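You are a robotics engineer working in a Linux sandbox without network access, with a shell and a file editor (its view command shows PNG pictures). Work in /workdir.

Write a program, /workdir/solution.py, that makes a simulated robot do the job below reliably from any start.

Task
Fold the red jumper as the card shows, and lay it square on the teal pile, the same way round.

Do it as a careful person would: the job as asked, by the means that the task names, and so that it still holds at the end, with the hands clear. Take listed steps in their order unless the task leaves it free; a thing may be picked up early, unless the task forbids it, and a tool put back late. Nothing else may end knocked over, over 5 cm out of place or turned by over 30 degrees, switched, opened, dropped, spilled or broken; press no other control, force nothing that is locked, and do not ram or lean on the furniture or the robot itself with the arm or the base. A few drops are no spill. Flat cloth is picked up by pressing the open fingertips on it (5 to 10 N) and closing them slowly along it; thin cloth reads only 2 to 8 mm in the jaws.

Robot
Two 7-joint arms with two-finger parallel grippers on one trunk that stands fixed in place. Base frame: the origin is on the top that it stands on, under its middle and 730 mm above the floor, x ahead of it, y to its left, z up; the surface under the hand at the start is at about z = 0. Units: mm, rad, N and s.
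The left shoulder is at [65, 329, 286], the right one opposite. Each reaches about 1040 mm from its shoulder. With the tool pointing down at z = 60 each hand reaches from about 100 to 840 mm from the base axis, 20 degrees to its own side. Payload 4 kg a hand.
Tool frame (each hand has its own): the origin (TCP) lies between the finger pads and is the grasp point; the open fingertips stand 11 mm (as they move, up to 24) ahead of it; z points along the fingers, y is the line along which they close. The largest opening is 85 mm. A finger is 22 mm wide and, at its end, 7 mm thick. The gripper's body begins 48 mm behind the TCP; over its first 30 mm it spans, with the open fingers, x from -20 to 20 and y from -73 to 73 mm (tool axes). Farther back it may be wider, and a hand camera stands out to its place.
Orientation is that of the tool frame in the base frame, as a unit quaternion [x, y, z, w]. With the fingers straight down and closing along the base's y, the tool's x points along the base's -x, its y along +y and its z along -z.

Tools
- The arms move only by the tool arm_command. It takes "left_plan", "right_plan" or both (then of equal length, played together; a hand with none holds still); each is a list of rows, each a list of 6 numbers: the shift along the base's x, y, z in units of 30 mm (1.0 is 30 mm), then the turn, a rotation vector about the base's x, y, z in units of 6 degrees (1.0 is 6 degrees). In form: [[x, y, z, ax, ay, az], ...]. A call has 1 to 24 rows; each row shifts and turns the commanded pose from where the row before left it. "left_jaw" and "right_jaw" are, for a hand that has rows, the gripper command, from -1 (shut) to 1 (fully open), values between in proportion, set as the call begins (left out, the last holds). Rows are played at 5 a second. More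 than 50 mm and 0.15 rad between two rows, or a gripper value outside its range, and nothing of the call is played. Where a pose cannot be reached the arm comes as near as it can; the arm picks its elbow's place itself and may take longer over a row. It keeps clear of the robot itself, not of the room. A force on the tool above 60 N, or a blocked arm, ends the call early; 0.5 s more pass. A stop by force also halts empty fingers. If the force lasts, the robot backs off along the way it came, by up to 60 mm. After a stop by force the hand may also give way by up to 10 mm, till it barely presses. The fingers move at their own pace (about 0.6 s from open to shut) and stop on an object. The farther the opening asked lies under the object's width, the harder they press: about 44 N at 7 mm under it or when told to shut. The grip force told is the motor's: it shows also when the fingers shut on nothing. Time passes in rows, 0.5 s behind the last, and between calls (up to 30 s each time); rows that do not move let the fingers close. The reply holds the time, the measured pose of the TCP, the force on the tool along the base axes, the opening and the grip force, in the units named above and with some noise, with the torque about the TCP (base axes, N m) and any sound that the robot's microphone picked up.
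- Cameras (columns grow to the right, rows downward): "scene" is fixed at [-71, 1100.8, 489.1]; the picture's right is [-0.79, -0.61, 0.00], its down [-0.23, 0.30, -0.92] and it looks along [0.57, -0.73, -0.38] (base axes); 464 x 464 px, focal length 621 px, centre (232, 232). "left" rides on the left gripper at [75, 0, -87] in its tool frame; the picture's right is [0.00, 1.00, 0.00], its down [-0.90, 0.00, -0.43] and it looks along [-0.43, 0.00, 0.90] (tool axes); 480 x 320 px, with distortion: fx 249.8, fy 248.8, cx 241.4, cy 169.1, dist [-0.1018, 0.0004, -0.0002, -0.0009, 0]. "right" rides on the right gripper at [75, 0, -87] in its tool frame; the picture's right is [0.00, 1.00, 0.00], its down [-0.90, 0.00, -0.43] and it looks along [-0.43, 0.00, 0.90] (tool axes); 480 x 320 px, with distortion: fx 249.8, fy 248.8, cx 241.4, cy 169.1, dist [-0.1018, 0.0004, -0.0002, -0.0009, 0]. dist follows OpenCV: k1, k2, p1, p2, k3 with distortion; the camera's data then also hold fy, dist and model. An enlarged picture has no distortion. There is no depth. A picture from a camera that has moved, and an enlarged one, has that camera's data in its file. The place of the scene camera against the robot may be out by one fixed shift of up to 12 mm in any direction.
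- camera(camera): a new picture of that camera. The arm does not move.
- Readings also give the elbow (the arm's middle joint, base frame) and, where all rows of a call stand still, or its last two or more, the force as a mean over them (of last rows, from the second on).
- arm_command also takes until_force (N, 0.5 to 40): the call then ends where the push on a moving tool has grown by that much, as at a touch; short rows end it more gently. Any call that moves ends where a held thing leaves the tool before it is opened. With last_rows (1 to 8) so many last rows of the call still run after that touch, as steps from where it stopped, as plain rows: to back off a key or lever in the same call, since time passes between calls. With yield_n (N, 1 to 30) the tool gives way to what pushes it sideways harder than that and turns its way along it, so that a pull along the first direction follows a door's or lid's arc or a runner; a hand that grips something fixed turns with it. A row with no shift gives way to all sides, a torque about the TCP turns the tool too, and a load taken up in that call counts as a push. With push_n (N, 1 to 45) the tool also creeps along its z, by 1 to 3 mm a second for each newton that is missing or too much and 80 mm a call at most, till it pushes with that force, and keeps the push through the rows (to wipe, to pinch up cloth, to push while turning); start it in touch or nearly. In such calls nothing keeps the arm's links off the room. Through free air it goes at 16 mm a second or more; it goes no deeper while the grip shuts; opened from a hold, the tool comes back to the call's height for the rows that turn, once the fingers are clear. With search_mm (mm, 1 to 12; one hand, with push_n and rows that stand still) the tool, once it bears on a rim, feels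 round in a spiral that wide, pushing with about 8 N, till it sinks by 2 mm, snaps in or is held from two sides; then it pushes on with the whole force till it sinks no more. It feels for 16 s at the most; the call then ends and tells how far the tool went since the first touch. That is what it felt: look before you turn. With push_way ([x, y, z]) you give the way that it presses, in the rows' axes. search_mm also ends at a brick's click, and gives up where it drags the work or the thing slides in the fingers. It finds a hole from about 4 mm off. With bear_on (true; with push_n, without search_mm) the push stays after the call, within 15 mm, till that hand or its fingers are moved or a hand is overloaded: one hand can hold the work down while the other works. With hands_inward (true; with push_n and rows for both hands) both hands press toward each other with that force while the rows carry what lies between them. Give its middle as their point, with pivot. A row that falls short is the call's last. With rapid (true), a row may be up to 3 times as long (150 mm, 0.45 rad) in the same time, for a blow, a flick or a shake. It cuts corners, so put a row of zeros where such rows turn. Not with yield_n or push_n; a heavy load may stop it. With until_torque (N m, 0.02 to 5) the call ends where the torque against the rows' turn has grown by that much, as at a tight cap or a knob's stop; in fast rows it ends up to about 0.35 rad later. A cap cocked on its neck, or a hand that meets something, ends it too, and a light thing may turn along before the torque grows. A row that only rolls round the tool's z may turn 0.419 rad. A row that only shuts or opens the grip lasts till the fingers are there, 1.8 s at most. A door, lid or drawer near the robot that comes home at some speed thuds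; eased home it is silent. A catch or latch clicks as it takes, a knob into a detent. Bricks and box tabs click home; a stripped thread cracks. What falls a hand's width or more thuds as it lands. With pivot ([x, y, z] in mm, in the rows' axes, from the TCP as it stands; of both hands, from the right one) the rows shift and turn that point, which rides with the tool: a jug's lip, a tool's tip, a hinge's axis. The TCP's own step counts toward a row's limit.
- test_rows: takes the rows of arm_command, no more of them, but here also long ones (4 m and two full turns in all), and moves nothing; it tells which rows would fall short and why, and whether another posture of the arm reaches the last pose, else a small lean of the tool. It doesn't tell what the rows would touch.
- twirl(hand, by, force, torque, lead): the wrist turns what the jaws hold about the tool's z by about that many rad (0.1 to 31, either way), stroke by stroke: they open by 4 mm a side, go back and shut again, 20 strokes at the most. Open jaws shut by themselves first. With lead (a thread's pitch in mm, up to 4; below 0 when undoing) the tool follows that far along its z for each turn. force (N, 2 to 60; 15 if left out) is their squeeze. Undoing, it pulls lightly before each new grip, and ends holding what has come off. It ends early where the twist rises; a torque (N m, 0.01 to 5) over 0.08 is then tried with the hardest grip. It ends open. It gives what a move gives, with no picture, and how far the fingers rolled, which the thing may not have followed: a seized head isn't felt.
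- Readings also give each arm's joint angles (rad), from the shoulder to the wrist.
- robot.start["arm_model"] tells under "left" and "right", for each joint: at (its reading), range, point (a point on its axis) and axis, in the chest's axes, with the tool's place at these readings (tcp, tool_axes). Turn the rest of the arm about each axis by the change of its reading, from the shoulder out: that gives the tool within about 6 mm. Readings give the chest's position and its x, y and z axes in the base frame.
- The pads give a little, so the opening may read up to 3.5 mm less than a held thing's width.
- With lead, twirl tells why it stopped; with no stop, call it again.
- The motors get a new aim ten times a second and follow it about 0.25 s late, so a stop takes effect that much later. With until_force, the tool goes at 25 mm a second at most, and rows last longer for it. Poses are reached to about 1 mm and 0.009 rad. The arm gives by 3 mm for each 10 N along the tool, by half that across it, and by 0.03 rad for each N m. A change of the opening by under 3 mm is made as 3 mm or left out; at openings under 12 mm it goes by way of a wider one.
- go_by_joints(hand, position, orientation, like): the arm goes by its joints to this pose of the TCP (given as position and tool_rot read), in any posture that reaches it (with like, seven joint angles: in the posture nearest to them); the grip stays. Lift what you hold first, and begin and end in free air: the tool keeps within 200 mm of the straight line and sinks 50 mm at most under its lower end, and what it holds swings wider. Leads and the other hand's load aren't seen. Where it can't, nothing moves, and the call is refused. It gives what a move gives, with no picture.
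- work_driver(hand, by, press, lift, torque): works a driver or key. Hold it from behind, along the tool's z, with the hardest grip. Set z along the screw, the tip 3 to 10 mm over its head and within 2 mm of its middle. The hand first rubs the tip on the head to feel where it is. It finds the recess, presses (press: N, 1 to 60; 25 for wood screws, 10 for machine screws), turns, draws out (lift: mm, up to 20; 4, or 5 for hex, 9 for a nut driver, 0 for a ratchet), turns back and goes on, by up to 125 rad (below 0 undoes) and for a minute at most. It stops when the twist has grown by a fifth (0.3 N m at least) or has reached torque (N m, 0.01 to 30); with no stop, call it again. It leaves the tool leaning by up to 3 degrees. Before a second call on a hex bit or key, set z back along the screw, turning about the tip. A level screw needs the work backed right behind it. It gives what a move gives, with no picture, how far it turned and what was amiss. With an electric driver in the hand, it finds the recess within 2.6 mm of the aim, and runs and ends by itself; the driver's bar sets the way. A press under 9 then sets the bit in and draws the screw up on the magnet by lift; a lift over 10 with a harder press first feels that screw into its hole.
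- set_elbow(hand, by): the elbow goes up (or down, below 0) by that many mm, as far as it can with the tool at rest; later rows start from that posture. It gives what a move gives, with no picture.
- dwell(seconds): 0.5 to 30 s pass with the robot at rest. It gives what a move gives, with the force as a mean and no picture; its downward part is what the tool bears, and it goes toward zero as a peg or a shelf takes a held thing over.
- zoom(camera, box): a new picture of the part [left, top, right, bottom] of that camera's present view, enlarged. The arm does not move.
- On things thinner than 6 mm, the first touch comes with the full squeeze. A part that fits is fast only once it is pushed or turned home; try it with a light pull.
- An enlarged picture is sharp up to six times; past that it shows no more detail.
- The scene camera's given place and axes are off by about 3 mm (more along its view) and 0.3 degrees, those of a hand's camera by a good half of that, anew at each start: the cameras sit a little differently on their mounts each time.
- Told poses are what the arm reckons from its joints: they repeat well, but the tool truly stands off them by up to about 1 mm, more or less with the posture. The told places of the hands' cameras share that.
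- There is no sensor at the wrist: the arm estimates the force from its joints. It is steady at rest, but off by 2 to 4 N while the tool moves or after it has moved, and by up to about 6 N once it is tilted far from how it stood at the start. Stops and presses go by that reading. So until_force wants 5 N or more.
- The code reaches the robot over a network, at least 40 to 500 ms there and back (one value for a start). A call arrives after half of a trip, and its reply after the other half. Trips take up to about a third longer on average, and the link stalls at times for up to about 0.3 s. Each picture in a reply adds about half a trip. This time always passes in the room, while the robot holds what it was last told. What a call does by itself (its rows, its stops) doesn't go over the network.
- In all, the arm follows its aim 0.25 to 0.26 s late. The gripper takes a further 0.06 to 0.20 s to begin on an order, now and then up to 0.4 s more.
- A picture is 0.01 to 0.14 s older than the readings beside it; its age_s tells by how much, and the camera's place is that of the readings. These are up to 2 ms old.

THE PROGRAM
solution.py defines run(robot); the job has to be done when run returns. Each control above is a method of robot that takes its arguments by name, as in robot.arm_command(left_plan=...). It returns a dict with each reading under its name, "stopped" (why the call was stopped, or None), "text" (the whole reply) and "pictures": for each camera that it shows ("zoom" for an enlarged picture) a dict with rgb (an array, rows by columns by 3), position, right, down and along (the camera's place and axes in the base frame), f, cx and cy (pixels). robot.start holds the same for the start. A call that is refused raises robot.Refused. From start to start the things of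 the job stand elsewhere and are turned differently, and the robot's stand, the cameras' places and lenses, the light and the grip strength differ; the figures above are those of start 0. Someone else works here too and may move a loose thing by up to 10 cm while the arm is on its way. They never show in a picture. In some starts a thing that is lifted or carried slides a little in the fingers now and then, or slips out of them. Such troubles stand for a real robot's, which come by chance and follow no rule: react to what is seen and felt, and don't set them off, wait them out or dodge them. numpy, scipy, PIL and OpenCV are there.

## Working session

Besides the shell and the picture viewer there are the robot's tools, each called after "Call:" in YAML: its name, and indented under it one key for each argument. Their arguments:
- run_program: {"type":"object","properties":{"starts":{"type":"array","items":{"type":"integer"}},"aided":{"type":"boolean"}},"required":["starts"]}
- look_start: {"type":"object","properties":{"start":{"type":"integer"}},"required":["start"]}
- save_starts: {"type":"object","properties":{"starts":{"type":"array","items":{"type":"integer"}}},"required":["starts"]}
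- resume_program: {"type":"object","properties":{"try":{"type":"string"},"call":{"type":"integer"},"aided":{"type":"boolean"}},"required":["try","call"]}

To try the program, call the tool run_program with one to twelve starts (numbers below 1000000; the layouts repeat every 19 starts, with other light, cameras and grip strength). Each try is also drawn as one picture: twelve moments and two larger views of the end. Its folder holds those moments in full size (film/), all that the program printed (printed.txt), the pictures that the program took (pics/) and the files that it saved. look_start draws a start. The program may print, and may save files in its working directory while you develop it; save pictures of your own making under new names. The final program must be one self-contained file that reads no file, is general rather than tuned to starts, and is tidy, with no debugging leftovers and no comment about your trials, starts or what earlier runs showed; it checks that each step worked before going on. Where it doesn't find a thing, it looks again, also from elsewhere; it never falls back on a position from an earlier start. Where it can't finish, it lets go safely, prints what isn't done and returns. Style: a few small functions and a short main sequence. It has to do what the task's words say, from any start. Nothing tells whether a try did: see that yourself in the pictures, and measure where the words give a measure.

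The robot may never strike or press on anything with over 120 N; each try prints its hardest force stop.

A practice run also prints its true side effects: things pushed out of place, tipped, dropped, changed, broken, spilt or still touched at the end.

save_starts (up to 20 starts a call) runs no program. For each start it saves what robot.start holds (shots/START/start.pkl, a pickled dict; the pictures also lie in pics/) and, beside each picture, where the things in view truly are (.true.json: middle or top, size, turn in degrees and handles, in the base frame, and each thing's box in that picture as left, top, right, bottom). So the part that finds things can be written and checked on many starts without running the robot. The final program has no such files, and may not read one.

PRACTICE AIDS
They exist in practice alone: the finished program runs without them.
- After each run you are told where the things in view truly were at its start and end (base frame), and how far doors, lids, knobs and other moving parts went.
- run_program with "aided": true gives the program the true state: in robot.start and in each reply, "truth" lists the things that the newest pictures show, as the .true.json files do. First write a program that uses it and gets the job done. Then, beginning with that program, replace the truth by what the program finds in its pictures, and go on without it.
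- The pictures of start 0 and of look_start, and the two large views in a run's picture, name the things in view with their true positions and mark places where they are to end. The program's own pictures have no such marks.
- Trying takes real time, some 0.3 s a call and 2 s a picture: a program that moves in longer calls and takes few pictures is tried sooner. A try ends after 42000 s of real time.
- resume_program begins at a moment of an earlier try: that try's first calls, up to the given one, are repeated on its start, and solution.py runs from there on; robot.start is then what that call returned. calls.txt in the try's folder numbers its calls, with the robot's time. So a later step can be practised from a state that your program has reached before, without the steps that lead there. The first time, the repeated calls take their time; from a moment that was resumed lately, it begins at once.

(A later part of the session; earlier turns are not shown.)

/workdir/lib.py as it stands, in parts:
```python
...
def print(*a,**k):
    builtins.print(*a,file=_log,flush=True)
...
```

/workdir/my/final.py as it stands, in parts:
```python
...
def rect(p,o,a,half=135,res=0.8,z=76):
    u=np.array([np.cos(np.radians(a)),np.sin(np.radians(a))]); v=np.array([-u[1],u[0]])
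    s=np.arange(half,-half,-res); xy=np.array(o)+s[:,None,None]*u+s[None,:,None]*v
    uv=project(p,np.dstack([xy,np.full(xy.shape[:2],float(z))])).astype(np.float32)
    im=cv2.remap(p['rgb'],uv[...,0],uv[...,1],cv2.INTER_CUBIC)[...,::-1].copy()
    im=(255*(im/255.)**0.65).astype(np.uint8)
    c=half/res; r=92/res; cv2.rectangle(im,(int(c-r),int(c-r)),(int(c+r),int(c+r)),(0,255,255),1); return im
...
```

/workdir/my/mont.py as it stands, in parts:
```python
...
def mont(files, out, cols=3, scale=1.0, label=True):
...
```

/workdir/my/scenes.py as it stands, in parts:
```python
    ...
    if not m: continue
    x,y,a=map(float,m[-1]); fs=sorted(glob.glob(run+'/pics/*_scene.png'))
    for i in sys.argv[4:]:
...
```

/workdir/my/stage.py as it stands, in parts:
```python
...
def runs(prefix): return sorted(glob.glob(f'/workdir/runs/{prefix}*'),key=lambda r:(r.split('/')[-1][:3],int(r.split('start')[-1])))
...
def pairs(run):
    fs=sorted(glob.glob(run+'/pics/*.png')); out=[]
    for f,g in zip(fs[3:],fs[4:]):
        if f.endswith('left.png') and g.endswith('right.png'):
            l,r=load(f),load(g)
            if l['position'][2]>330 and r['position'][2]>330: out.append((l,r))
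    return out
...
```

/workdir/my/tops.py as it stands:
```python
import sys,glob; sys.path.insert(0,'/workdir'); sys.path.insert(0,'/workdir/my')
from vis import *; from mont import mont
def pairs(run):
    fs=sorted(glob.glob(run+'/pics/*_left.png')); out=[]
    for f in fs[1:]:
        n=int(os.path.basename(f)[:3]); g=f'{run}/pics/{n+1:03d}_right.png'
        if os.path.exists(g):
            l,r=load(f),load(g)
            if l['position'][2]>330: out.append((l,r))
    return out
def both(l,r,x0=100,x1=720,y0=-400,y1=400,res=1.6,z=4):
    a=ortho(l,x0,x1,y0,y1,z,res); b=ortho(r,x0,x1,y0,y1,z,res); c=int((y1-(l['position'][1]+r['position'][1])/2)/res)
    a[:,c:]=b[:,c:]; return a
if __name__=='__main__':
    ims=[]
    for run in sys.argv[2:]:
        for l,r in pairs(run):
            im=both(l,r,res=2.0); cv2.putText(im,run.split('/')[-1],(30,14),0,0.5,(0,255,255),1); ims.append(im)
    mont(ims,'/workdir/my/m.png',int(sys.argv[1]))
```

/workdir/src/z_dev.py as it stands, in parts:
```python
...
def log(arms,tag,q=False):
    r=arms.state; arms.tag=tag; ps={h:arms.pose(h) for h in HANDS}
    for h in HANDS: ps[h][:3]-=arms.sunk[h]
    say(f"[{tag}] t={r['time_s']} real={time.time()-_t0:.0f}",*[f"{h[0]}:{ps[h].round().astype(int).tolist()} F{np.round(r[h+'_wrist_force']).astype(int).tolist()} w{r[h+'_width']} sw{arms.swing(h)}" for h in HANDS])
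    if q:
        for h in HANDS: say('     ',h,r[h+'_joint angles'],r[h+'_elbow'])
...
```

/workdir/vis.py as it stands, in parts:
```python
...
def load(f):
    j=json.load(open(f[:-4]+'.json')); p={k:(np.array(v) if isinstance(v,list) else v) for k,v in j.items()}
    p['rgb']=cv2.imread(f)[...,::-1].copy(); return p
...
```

View /workdir/my/m.png

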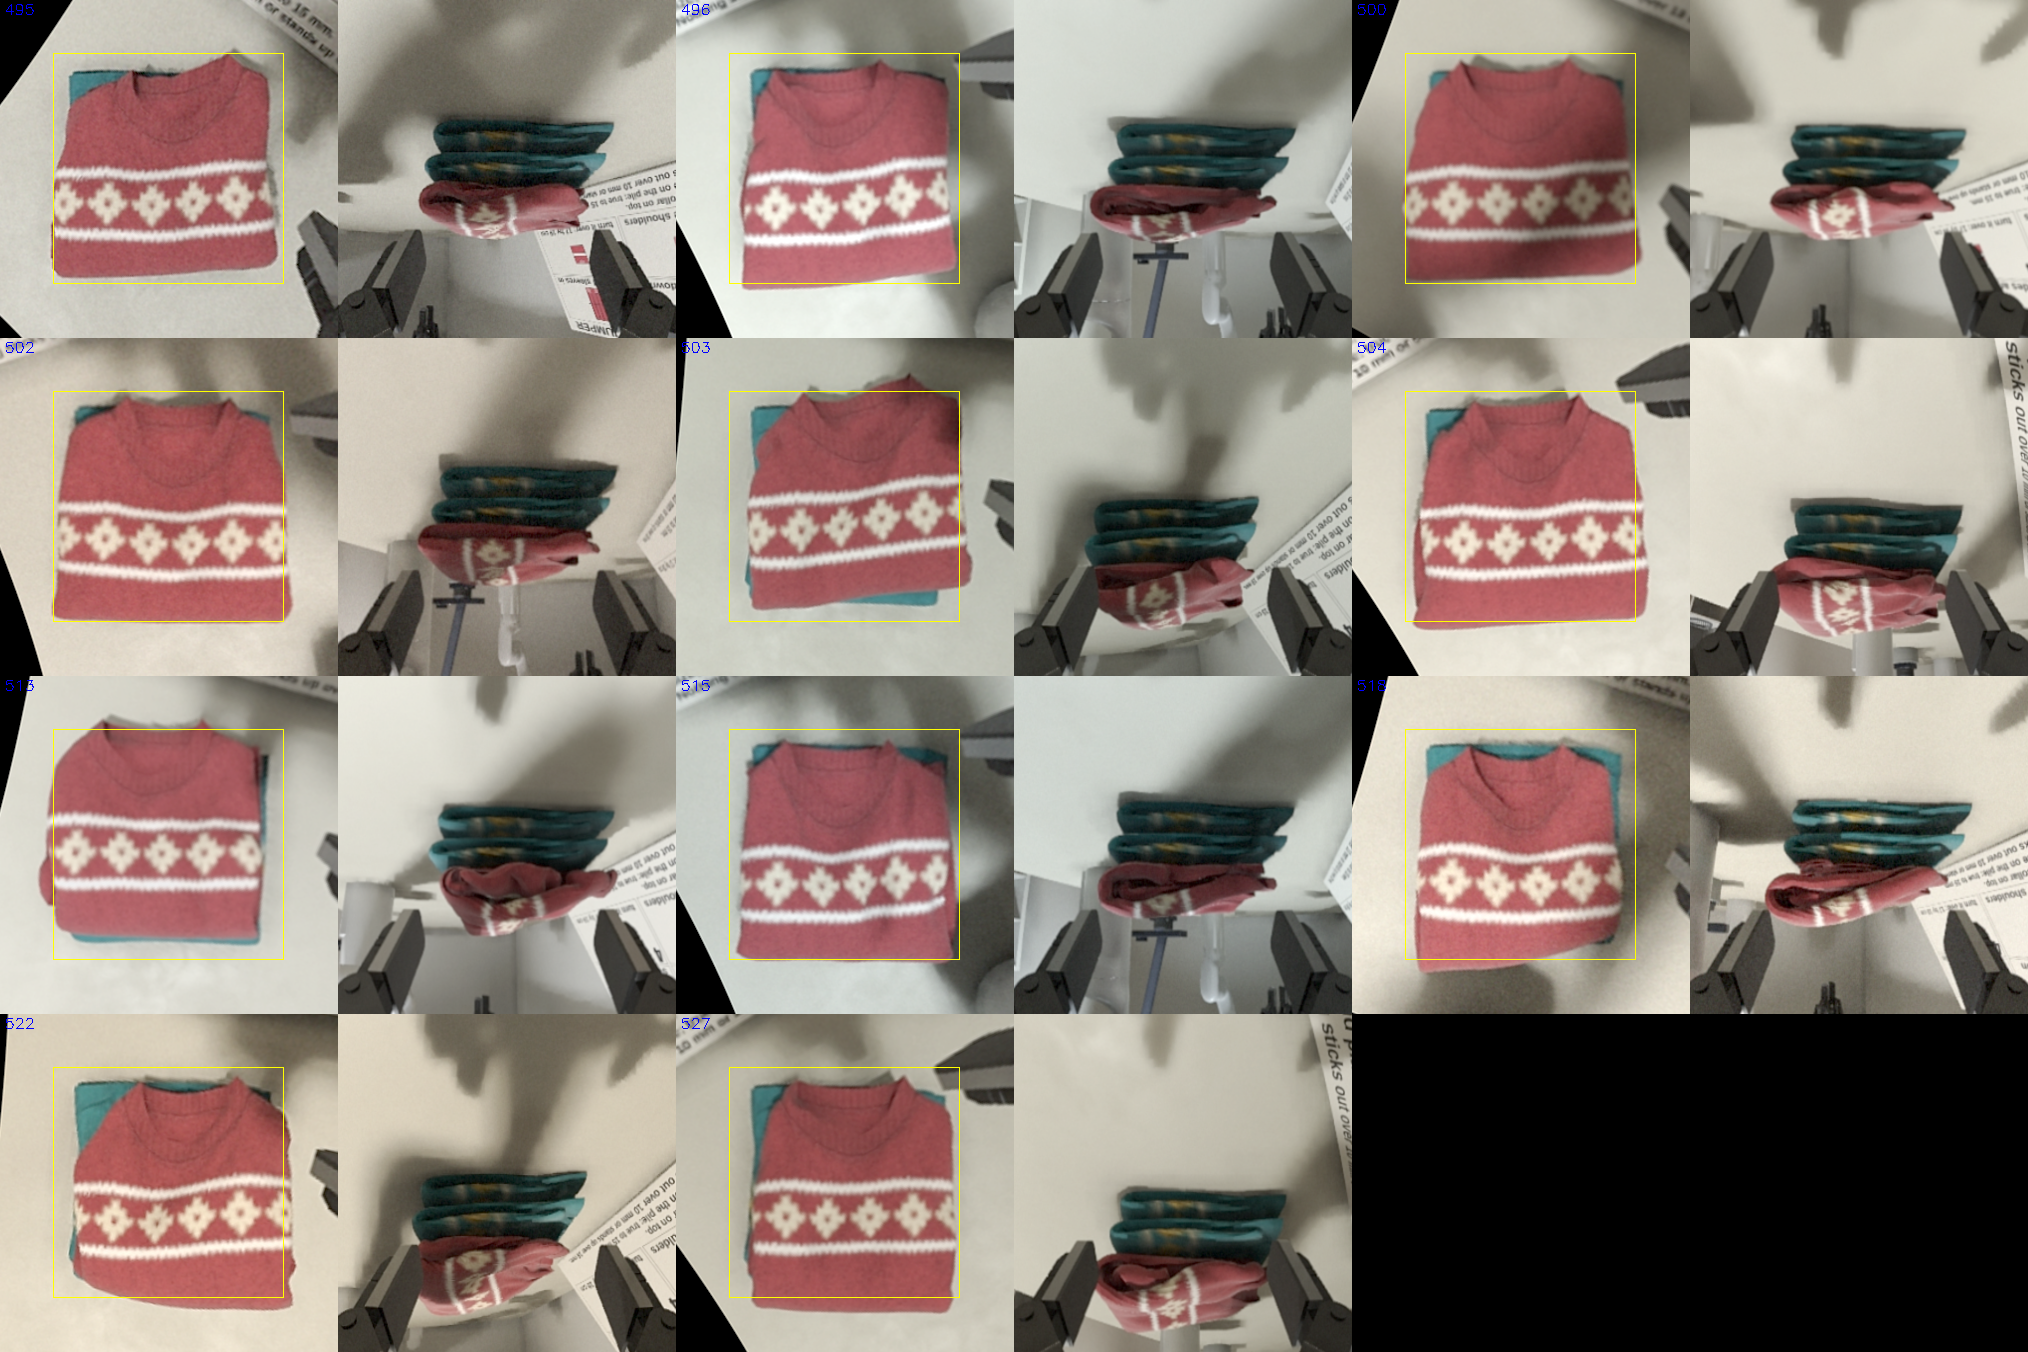

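```bash
cd /workdir && cat > my/lifted.py <<'E'
"""lifted.py prefix "starts": folded packet from above, the left camera's view once lifted, scene over the pile"""
import sys,glob,re; sys.path.insert(0,'/workdir'); sys.path.insert(0,'/workdir/my')
from tops import *
from stage import runs,pairs
ims=[]; only=sys.argv[2].split()
for run in runs(sys.argv[1]):
    s=run.split('start')[-1]
    if only and s not in only: continue
    l,r=pairs(run)[-1]; y=(l['position'][1]+r['position'][1])/2
    a=both(l,r,220,520,round(y)-130,round(y)+190,res=0.95,z=15); a=cv2.resize(a,(320,320))
    sc=sorted(glob.glob(run+'/pics/*_scene.png')); n=int(sc[-3].split('/')[-1][:3])
    f=[f for f in sorted(glob.glob(run+'/pics/*_left.png')) if int(f.split('/')[-1][:3])<n][-1]
    b=cv2.imread(f)[:,80:400]
    im=np.vstack([a,b]); im=(255*(im/255.)**0.65).astype(np.uint8); cv2.putText(im,s,(4,14),0,0.5,(255,0,0),1); ims.append(im)
mont(ims,'/workdir/my/m.png',6)
E
python3 my/lifted.py 029 "495 503 522 527 518 496 500 502 504 513 515"; for s in 495 503 522 527 518 496 500 502 504 513 515; do echo $s $(grep lifted runs/029_start$s/log.txt | grep -o 'w[0-9.]* ' | tr -d '\n'); done
```

```text
495 w3.6 w10 w7.6
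503 w3.3 w9 w7.8
522 w2.9 w8 w7.9
527 w2.5 w7 w6.7
518 w6.4 w8 w4.3
496 w6.1 w3 w5.5
500 w4.5 w5 w5.1
502 w6.4 w8 w6.8
504 w5.6 w7 w6.9
513 w7.6 w10 w6.8
515 w7.3 w5 w7.6
```

View /workdir/my/m.png

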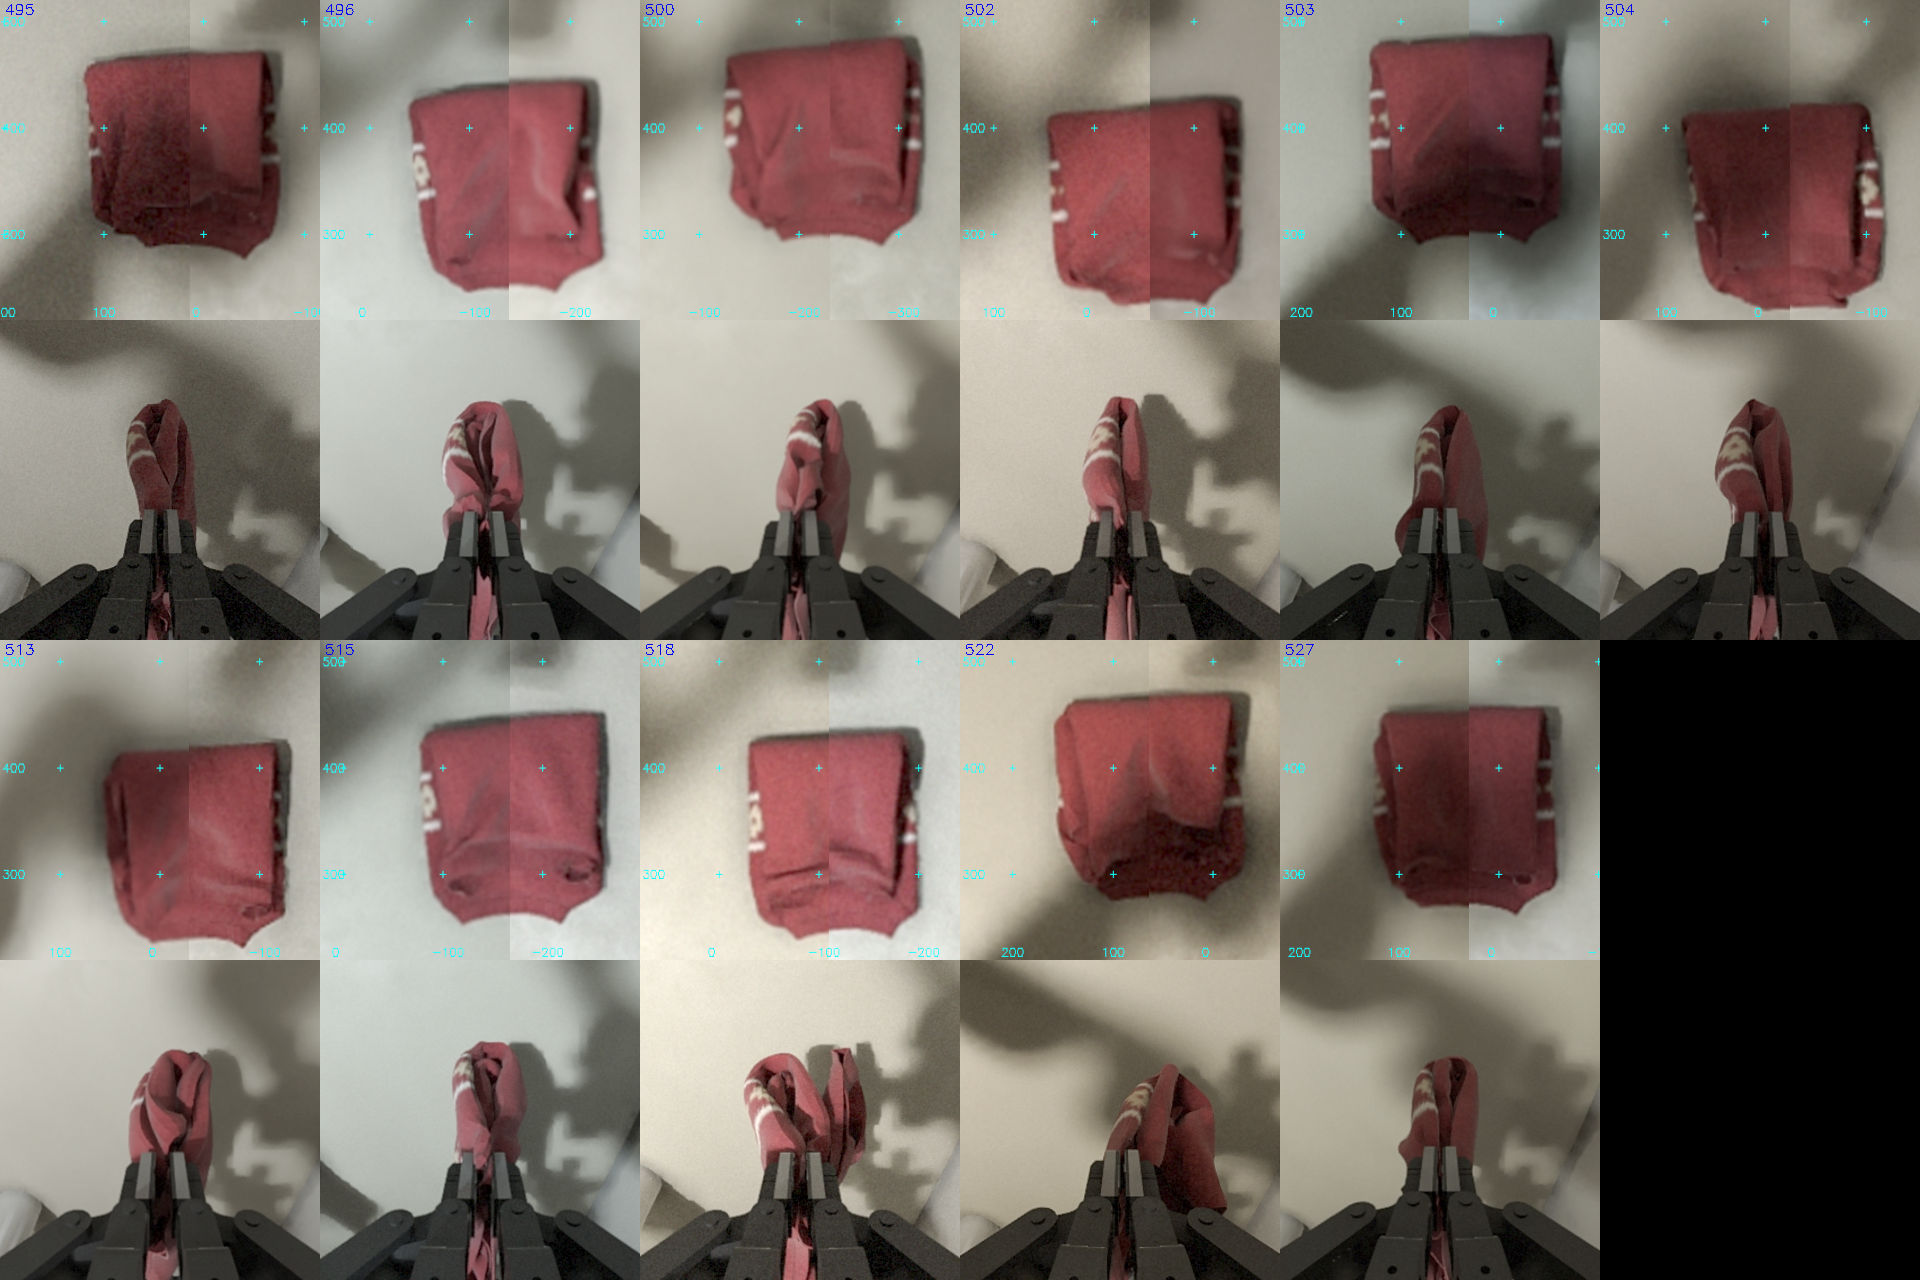

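```bash
cd /workdir && cat > my/packets.py <<'E'
"""packets.py prefix "starts" [idx]: both cameras' views of the folded packet, contrast stretched"""
import sys,glob,re; sys.path.insert(0,'/workdir'); sys.path.insert(0,'/workdir/my')
from tops import *
from stage import runs,pairs
ims=[]; only=sys.argv[2].split(); idx=int(sys.argv[3]) if len(sys.argv)>3 else -1
for run in runs(sys.argv[1]):
    s=run.split('start')[-1]
    if only and s not in only: continue
    l,r=pairs(run)[idx]; y=(l['position'][1]+r['position'][1])/2
    col=[]
    for p in (l,r):
        a=both(p,p,220,500,round(y)-140,round(y)+140,res=0.88,z=15).astype(np.float32)
        red=a[...,2]; m=(a[...,2]-a[...,1])>0.15*a.sum(-1)
        k=cv2.GaussianBlur(red*m,(0,0),25)/(cv2.GaussianBlur(m*1.0,(0,0),25)+1e-3)+5
        a=np.clip(a*(170/k)[...,None]*m[...,None]+a*(1-m[...,None]),0,255).astype(np.uint8)
        col.append(a)
    im=np.vstack(col); cv2.putText(im,s,(34,14),0,0.5,(255,0,0),1); ims.append(im)
mont(ims,'/workdir/my/m.png',6)
E
python3 my/packets.py 029 ""; for s in 518 522 515 503; do grep -B5 'fold_hem fault' runs/029_start$s/log.txt | cut -c1-200; done
```

```text
[down] t=289.5 real=1566 l:[595, -38, 3, 91, -5, -10] F[1, 1, 1] w35.7 sw4 r:[603, -161, 3, -90, -3, 10] F[-1, 0, 4] w36.0 sw-27
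[shut] t=291.1 real=1585 l:[576, -39, 4, 91, -6, -10] F[3, 2, 1] w3.2 sw3 r:[584, -162, 3, -89, -6, 10] F[0, 2, 4] w2.3 sw-27
[laid] t=298.8 real=1699 l:[291, -53, 23, 90, 22, -9] F[0, 0, 0] w3.2 sw-17 r:[293, -176, 23, -90, 8, -1] F[0, 1, 2] w2.3 sw-11
[look] t=314.0 real=1755 l:[331, 19, 380, 89, 0, 6] F[1, 0, -2] w40.3 sw0 r:[330, -241, 380, -90, 0, -6] F[1, 0, -1] w40.3 sw2
    truth centre=[365, -112, 19] own_corners=[[387, -153, 14], [382, -111, 12], [293, -161, 18], [289, -78, 16]] neck=[245, -121, 2] top_z=50 0.21
    fold_hem fault -36.0 30:67/-85 55:74/-87 100:64/-72 160:75/-81 ends 6 195
[down] t=289.7 real=1487 l:[633, 132, 3, 90, -6, -10] F[-1, 0, 6] w36.0 sw11 r:[639, 6, 3, -90, -6, 10] F[0, -2, 2] w36.7 sw5
[shut] t=291.0 real=1503 l:[615, 131, 3, 90, -6, -10] F[0, 0, 5] w3.2 sw12 r:[620, 8, 4, -90, -6, 10] F[1, 0, 4] w3.2 sw4
[laid] t=296.0 real=1583 l:[327, 123, 24, 91, 17, -5] F[-1, 0, 2] w3.2 sw-9 r:[329, -1, 23, -89, 22, 10] F[-1, -2, 2] w2.9 sw-14
[look] t=308.6 real=1628 l:[349, 194, 381, 90, 0, 6] F[-2, -1, 1] w40.0 sw1 r:[349, -67, 380, -90, 0, -6] F[0, -1, 1] w40.0 sw1
    truth centre=[400, 63, 18] own_corners=[[411, 31, 12], [420, 61, 25], [328, 26, 13], [326, 121, 22]] neck=[278, 59, 2] top_z=51 0.22
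    fold_hem fault -33.0 30:72/-90 55:86/-92 100:87/-88 160:92/-85 ends -0 192
[down] t=259.4 real=1321 l:[607, -94, 4, 92, -3, -10] F[0, -1, 4] w36.7 sw12 r:[622, -216, 4, -89, -1, 10] F[-2, -1, 8] w36.5 sw-14
[shut] t=260.7 real=1339 l:[590, -94, 6, 92, -5, -10] F[-1, -1, 5] w3.2 sw15 r:[604, -217, 5, -89, -4, 10] F[-1, -1, 5] w1.9 sw-14
[laid] t=268.7 real=1471 l:[305, -111, 22, 91, 22, -9] F[-2, -1, 0] w2.7 sw-18 r:[309, -236, 23, -87, 2, 4] F[0, -2, 2] w1.9 sw-8
[look] t=281.4 real=1519 l:[335, -36, 381, 85, 0, 6] F[-1, -1, -1] w40.0 sw0 r:[334, -296, 380, -90, 0, -6] F[0, 0, 0] w40.0 sw1
    truth centre=[376, -166, 18] own_corners=[[342, -216, 23], [398, -174, 21], [307, -202, 14], [306, -109, 11]] neck=[259, -167, 2] top_z=52 0.22
    fold_hem fault -33.0 30:71/-89 55:76/-92 100:67/-90 160:81/-93 ends 1 194
[down] t=291.6 real=1430 l:[653, 95, 3, 92, -4, -11] F[0, 0, 0] w35.9 sw10 r:[655, -27, 2, -88, -3, 10] F[2, 0, 3] w36.3 sw5
[shut] t=292.9 real=1448 l:[635, 94, 4, 92, -6, -10] F[0, -1, 2] w3.3 sw10 r:[638, -27, 4, -88, -6, 10] F[2, 1, 2] w3.3 sw6
[laid] t=297.0 real=1518 l:[342, 96, 23, 92, 21, -8] F[0, 0, 1] w3.3 sw-11 r:[346, -28, 23, -88, 21, 11] F[2, 0, 0] w3.3 sw-11
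[look] t=307.8 real=1559 l:[350, 161, 381, 90, 0, 6] F[0, 0, -1] w40.0 sw1 r:[350, -98, 380, -90, 0, -6] F[0, -1, 0] w40.0 sw0
    truth centre=[419, 35, 17] own_corners=[[430, 18, 13], [429, 35, 32], [352, 4, 13], [347, 72, 8]] neck=[299, 27, 2] top_z=49 0.24
    fold_hem fault -33.0 30:89/-89 55:94/-90 100:94/-88 160:90/-87 ends -4 188
```

View /workdir/my/m.png

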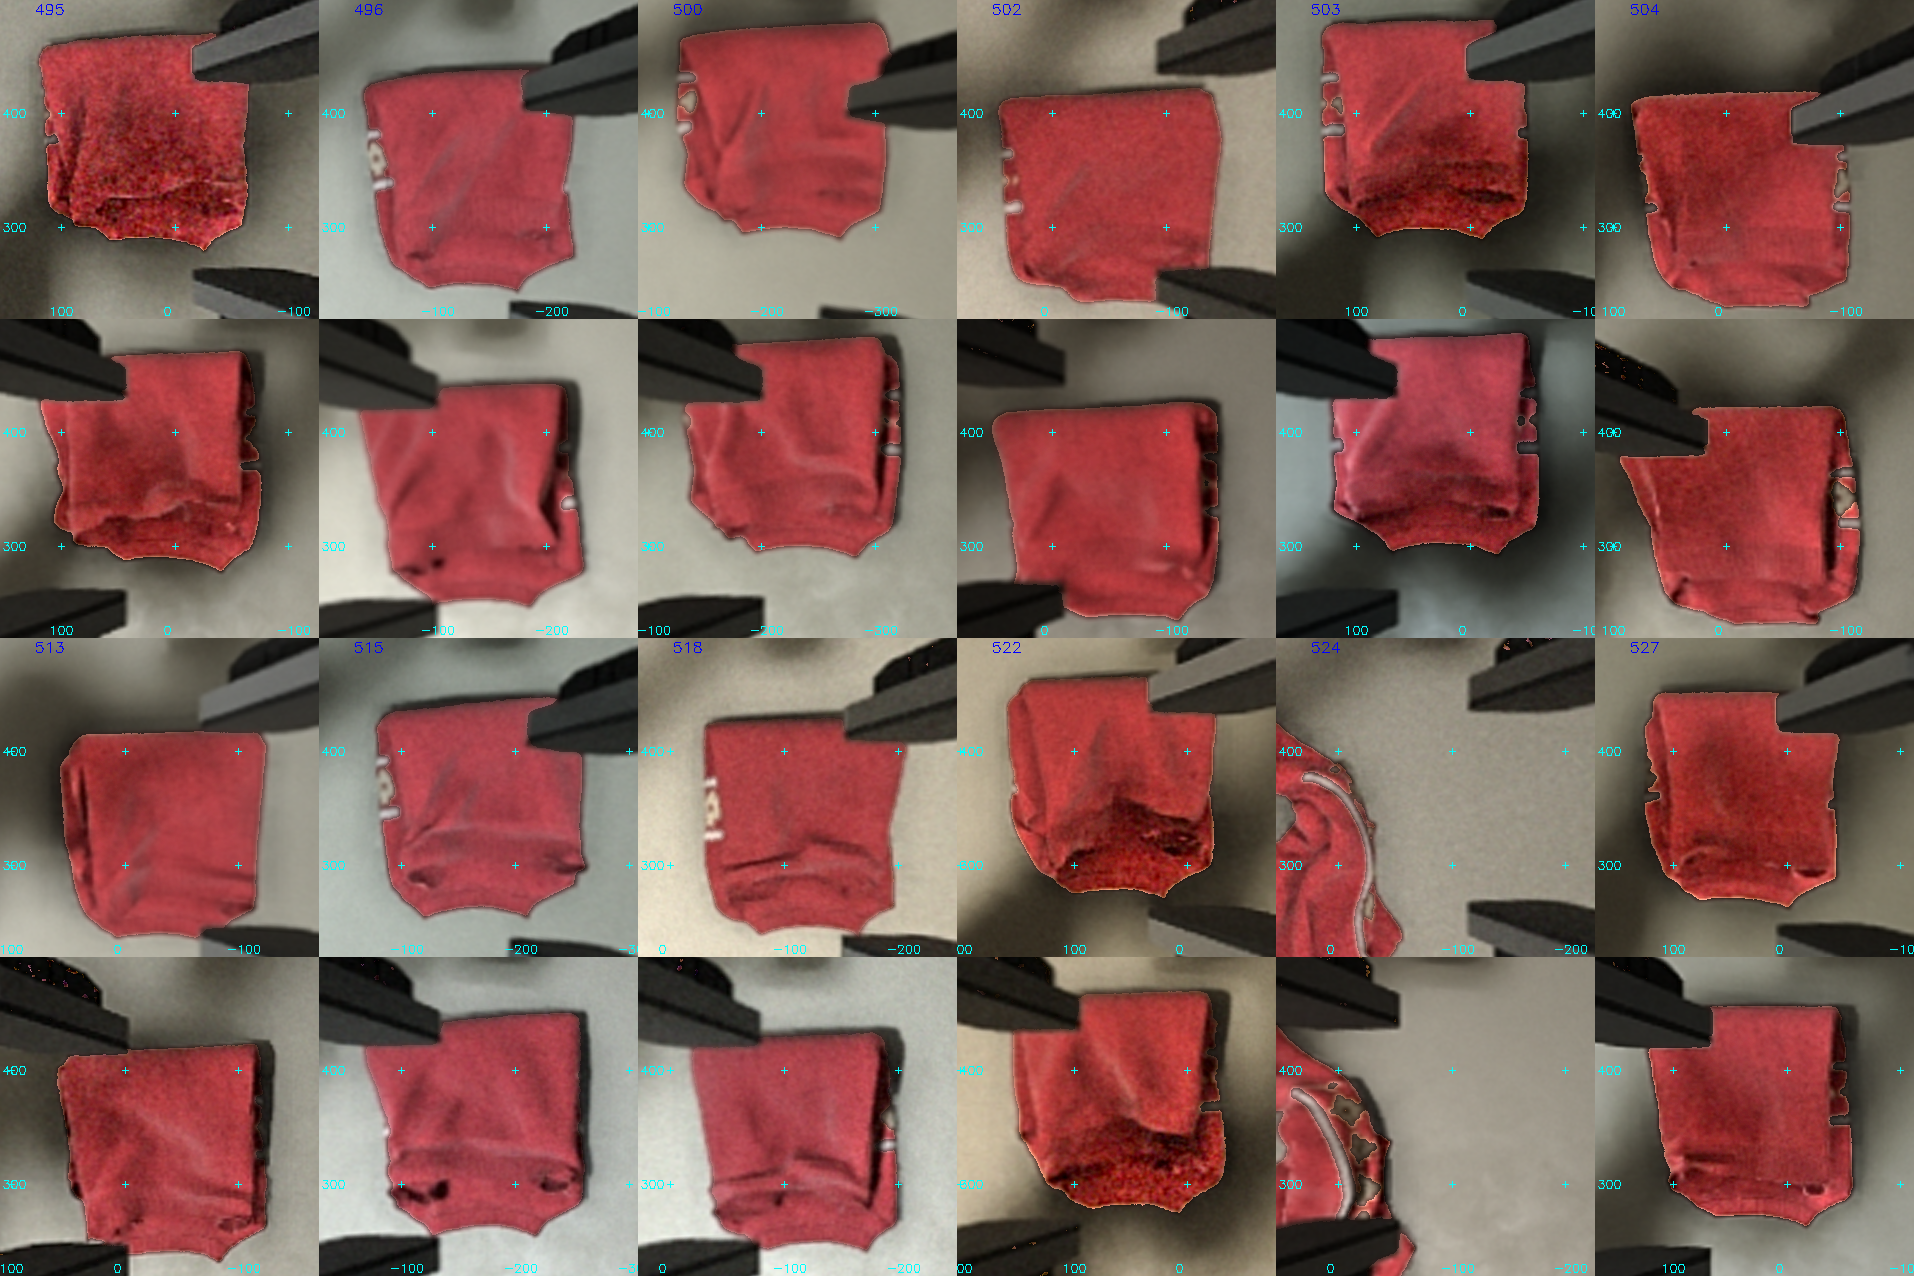

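```bash
cd /workdir && cat > /tmp/t.py <<'E'
import sys,glob,re; sys.path.insert(0,'/workdir'); sys.path.insert(0,'/workdir/my')
from tops import *
from final import rect
ims=[]
for s in (500,502,513,515):
    run=f'runs/029_start{s}'
    m=re.findall(r'RESULT.* pile (\S+) (\S+) (\S+)',open(run+'/log.txt').read()); x,y,a=map(float,m[-1])
    fs=sorted(glob.glob(run+'/pics/*_left.png'))
    f=[f for f in fs if abs(load(f)['position'][0]-x)<60 and abs(load(f)['position'][1]-y)<60 and load(f)['position'][2]>350]
    ims.append(np.vstack([rect(load(f[0]),(x,y),a,z=45,res=0.6),rect(load(f[-1]),(x,y),a,z=62,res=0.6)]))
mont(ims,'/workdir/my/m.png',4)
E
python3 /tmp/t.py; python3 - <<'E'
import json,glob
for f in sorted(glob.glob('/workdir/shots/*/pics/*scene.true.json'))[:1]:
    print(open(f).read()[:3000])
E
```

```text
{"time_s": 0.0, "things": [{"name": "red jumper", "centre": [374.0, 121.0, 24.0], "corners": [[275.0, 64.0, 2.0], [449.0, 20.0, 2.0], [449.0, 167.0, 2.0], [330.0, 191.0, 13.0]], "top_z": 88.0, "own_corners": [[390.0, 217.0, 5.0], [460.0, 32.0, 3.0], [397.0, 78.0, 9.0], [319.0, 117.0, 3.0]], "lies_open": 0.2, "neck": [440.0, 143.0, 1.0], "box": [320, 212, 433, 277]}]}
```

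View /workdir/my/m.png

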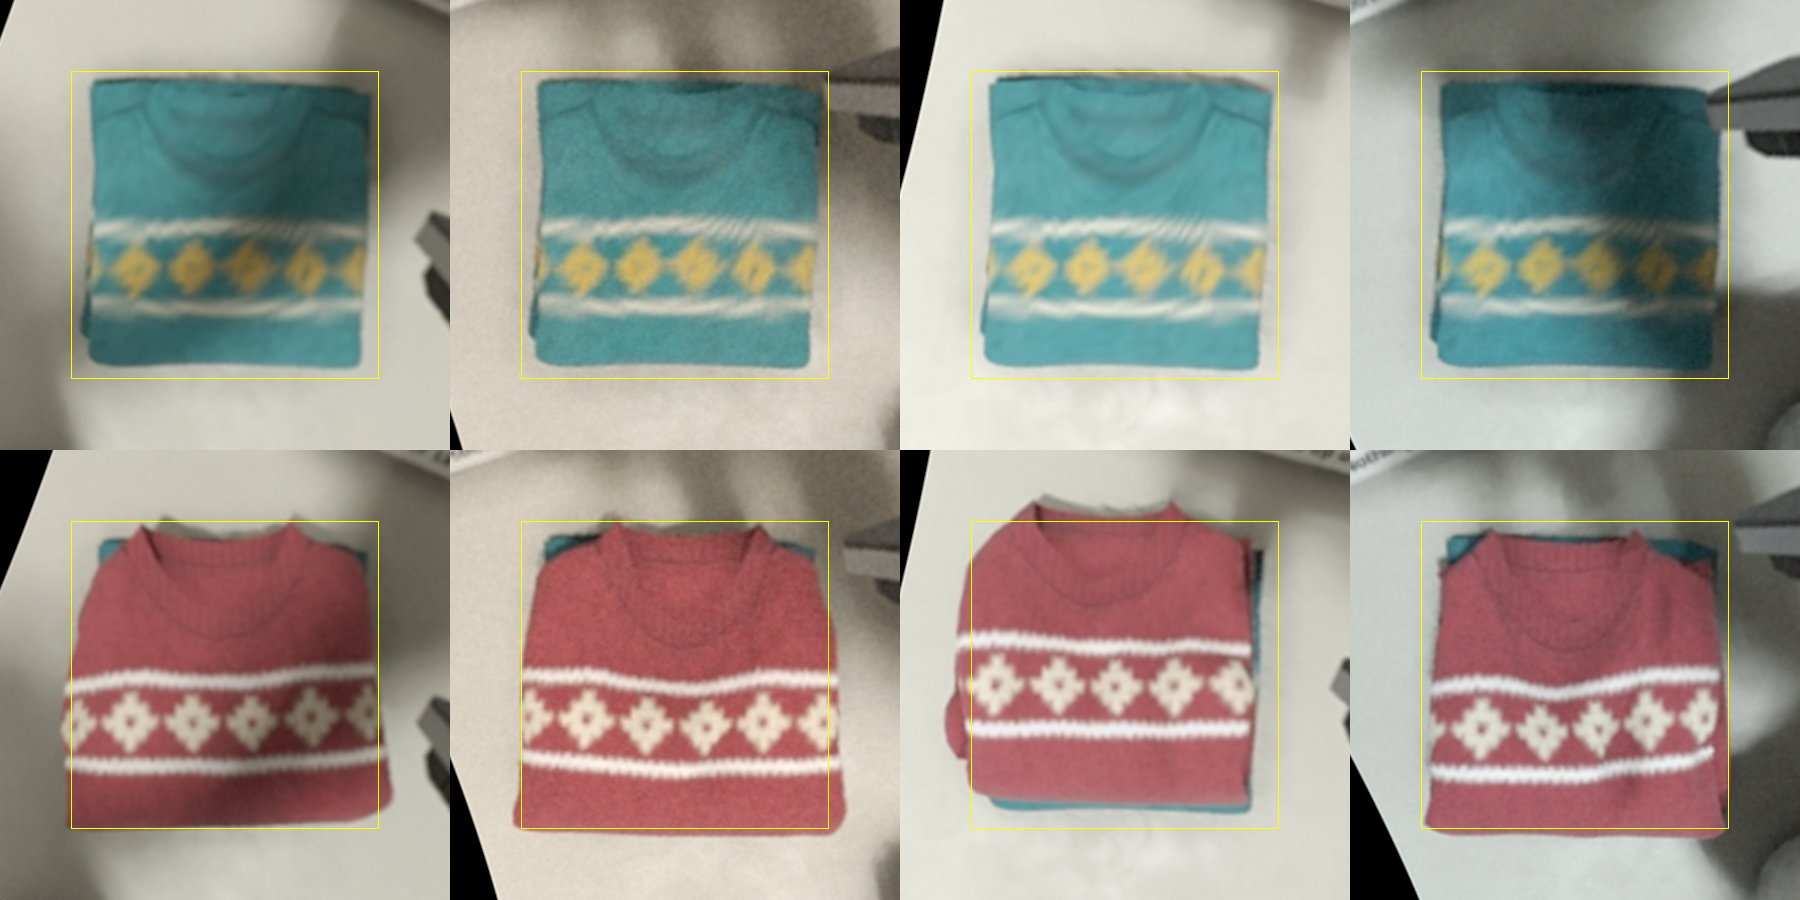

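```bash
cd /workdir && cat > my/table.py <<'E'
import sys,glob,re
for run in sorted(glob.glob(f'/workdir/runs/{sys.argv[1]}_start*'),key=lambda r:int(r.split('start')[-1])):
    s=int(run.split('start')[-1]); t=open(run+'/log.txt').read(); R=re.findall(r'RESULT u (\S+) (\S+) v (\S+) (\S+) box \[\s*(\S+)\s+(\S+?)\s*\] \[\s*(\S+)\s+(\S+?)\s*\] (?:neck \[\s*(\S+)\s+(\S+?)\s*\] z\S+ top (\S+))?.* pile \S+ \S+ (\S+)',t)
    if not R: print(s,'L%d'%(s%19),'no result'); continue
    li=re.findall(r'\[lifted\].*',t)[-1]; w=re.findall(r' w([\d.]+)',li)
    pl=re.findall(r'\[placed\].*l:(\[.*?\]) .*r:(\[.*?\]) ',t)[-1]; l,r=map(eval,pl)
    seg=t[t.rindex('fold_hem fault'):]; d=re.search(r'\[down\].*l:(\[.*?\]) .*r:(\[.*?\]) ',seg); first='L' if eval(d.group(1))[2]<50 else 'R'
    def f(r):
        a=[float(x) if x else 0 for x in r]
        return f'u {a[0]:4.0f} {a[1]:3.0f} v {(a[2]+a[3])/2:3.0f} W {a[3]-a[2]:3.0f} neck {a[8]:3.0f} {a[9]:3.0f} top {a[10]:3.0f}'
    print(s,'L%-2d'%(s%19),first,w,'ang',R[0][-1].rjust(3),'leanR',str(r[4:]).ljust(10),'|',f(R[0]),'|',f(R[-1]),'| band',re.findall(r'band (\S+ \S+)',t)[-1:])
E
python3 my/table.py 028; python3 my/table.py 029; python3 my/table.py 025
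```

```text
457 L1  L ['7.2', '6.7'] ang  37 leanR [5, 56]    | u -101  63 v   6 W 153 neck  60  -4 top  98 | u  -74  91 v  10 W 158 neck  98  -1 top  96 | band ['38 -4']
458 L2 no result
459 L3  L ['6.6', '6.6'] ang -12 leanR [-37, 26]  | u -103  57 v   4 W 156 neck  50   6 top 101 | u  -77  82 v   6 W 163 neck  90  -0 top  93 | band ['28 -5']
462 L6  L ['6.0', '4.8'] ang  24 leanR [-33, 5]   | u  -97  74 v  -1 W 170 neck  54   5 top  98 | u  -80  79 v  -2 W 175 neck  80   2 top  94 | band ['18 1']
463 L7 no result
464 L8  L ['7.2', '4.6'] ang -19 leanR [-35, 30]  | u  -98  56 v   6 W 177 neck  58  17 top 100 | u  -73  88 v   8 W 183 neck  92  27 top  96 | band ['37 5']
465 L9 no result
466 L10 no result
469 L13 R ['5.2', '5.6'] ang   1 leanR [-13, 54]  | u  -97  61 v  -2 W 168 neck  56   0 top  98 | u  -75  85 v   0 W 173 neck  88   7 top  94 | band ['40 -4']
476 L1  R ['3.6', '8.8'] ang  37 leanR [6, 57]    | u  -97  60 v   2 W 157 neck  54 -24 top  99 | u  -65  96 v   5 W 172 neck  85 -18 top  94 | band ['58 0']
484 L9 no result
492 L17 L ['5.3', '6.3'] ang -25 leanR [-8, 61]   | u -104  66 v  -6 W 153 neck  45  -4 top  99 | u  -75  76 v   1 W 168 neck  80  10 top  99 | band ['30 -12']
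495 L1  R ['3.6', '7.6'] ang  37 leanR [7, 57]    | u  -87  69 v   4 W 153 neck  38 -13 top 100 | u  -83  75 v   2 W 163 neck  77  -9 top  89 | band ['4 6']
496 L2  L ['6.1', '5.5'] ang -25 leanR [-36, 28]  | u -100  58 v  -2 W 156 neck  56  14 top  99 | u  -91  76 v  -2 W 158 neck  82  13 top  90 | band ['5 4']
500 L6  L ['4.5', '5.1'] ang  24 leanR [-33, 4]   | u  -99  59 v  -0 W 161 neck  54  -6 top  96 | u  -86  79 v   2 W 167 neck  85   4 top  89 | band ['5 2']
502 L8  L ['6.4', '6.8'] ang -19 leanR [-35, 30]  | u -101  64 v  -0 W 163 neck  61  -7 top  98 | u  -91  81 v  -4 W 172 neck  86  -9 top  89 | band ['5 1']
503 L9  R ['3.3', '7.8'] ang   9 leanR [-2, 61]   | u  -81  67 v  -6 W 147 neck  72 -10 top  98 | u  -73  87 v -11 W 160 neck  96 -14 top  91 | band ['18 8']
504 L10 L ['5.6', '6.9'] ang -31 leanR [-24, 46]  | u -101  65 v  -4 W 165 neck  67  -2 top  95 | u  -92  81 v  -8 W 172 neck  86  -5 top  91 | band ['5 2']
513 L0  L ['7.6', '6.8'] ang  16 leanR [-15, 46]  | u  -89  77 v   6 W 153 neck  68   7 top  99 | u  -71  91 v  12 W 166 neck  99  16 top  99 | band ['26 -1']
515 L2  L ['7.3', '7.6'] ang -25 leanR [-37, 28]  | u -101  65 v   2 W 170 neck  55  13 top  99 | u  -91  76 v  -1 W 162 neck  78   7 top  96 | band ['2 4']
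518 L5  L ['6.4', '4.3'] ang  19 leanR [-34, 9]   | u  -98  47 v   4 W 144 neck  44   4 top 108 | u  -93  69 v   4 W 151 neck  73   3 top 102 | band ['-1 -4']
522 L9  R ['2.9', '7.9'] ang   9 leanR [-2, 61]   | u  -99  52 v  -8 W 156 neck  58 -21 top 107 | u  -96  74 v -11 W 164 neck  75 -21 top  94 | band ['1 4']
524 L11 no result
527 L14 R ['2.5', '6.7'] ang -32 leanR [-20, 50]  | u -117  47 v -10 W 142 neck  41 -16 top  98 | u -101  77 v  -8 W 151 neck  86  -4 top  97 | band ['4 0']
437 L0  R ['7.7', '6.7'] ang  16 leanR [-14, 47]  | u -100  64 v   3 W 156 neck  59   3 top  97 | u  -93  74 v   4 W 159 neck  76   7 top  90 | band ['0 3']
438 L1  R ['4.3', '6.3'] ang  36 leanR [9, 59]    | u  -86  71 v  -9 W 172 neck  70   4 top 104 | u  -87  72 v  -9 W 172 neck  70   5 top  97 | band ['3 16']
439 L2  L ['4.0', '3.6'] ang -25 leanR [-37, 28]  | u -100  45 v   2 W 160 neck  46 -19 top 100 | u -100  45 v   2 W 166 neck  45 -20 top  95 | band ['16 44']
440 L3  L ['7.1', '3.2'] ang -12 leanR [-37, 26]  | u  -95  69 v  -0 W 195 neck  73  14 top  93 | u  -95  75 v  -2 W 189 neck  79  16 top  88 | band ['1 7']
443 L6  L ['6.5', '3.6'] ang  24 leanR [-35, 4]   | u  -93  41 v -16 W 189 neck  40   0 top  94 | u  -98  40 v -18 W 189 neck  40  -0 top  89 | band ['50 0']
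445 L8  L ['6.8', '4.0'] ang -19 leanR [-34, 31]  | u -107  60 v   8 W 155 neck  68  14 top 102 | u -107  61 v  10 W 157 neck  68  13 top  96 | band ['5 20']
446 L9  R ['4.8', '7.8'] ang   9 leanR [-3, 61]   | u  -92  53 v  -2 W 167 neck  28 -17 top  98 | u  -92  61 v  -4 W 171 neck  40 -19 top  89 | band ['3 12']
450 L13 L ['6.0', '3.6'] ang   2 leanR [-11, 54]  | u -117  51 v  10 W 177 neck  37  69 top  98 | u -117  51 v  10 W 177 neck  37  69 top  98 | band []
451 L14 L ['4.5', '3.9'] ang -32 leanR [-20, 50]  | u -104  57 v   5 W 166 neck  60   0 top  99 | u  -92  77 v   4 W 170 neck  82  -3 top  87 | band ['2 0']
452 L15 L ['7.2', '6.4'] ang -19 leanR [-40, 24]  | u  -94  72 v   2 W 157 neck  71  -3 top  96 | u  -94  74 v   1 W 158 neck  73  -3 top  90 | band ['0 2']
453 L16 L ['7.2', '6.8'] ang   2 leanR [-32, 27]  | u  -92  72 v   8 W 158 neck  76   7 top 100 | u  -93  73 v   9 W 160 neck  78   9 top  95 | band ['2 8']
454 L17 L ['5.3', '6.8'] ang -25 leanR [-9, 60]   | u -108  52 v   2 W 161 neck  49  -7 top  96 | u -109  52 v   1 W 162 neck  50  -6 top  92 | band ['8 49']
```

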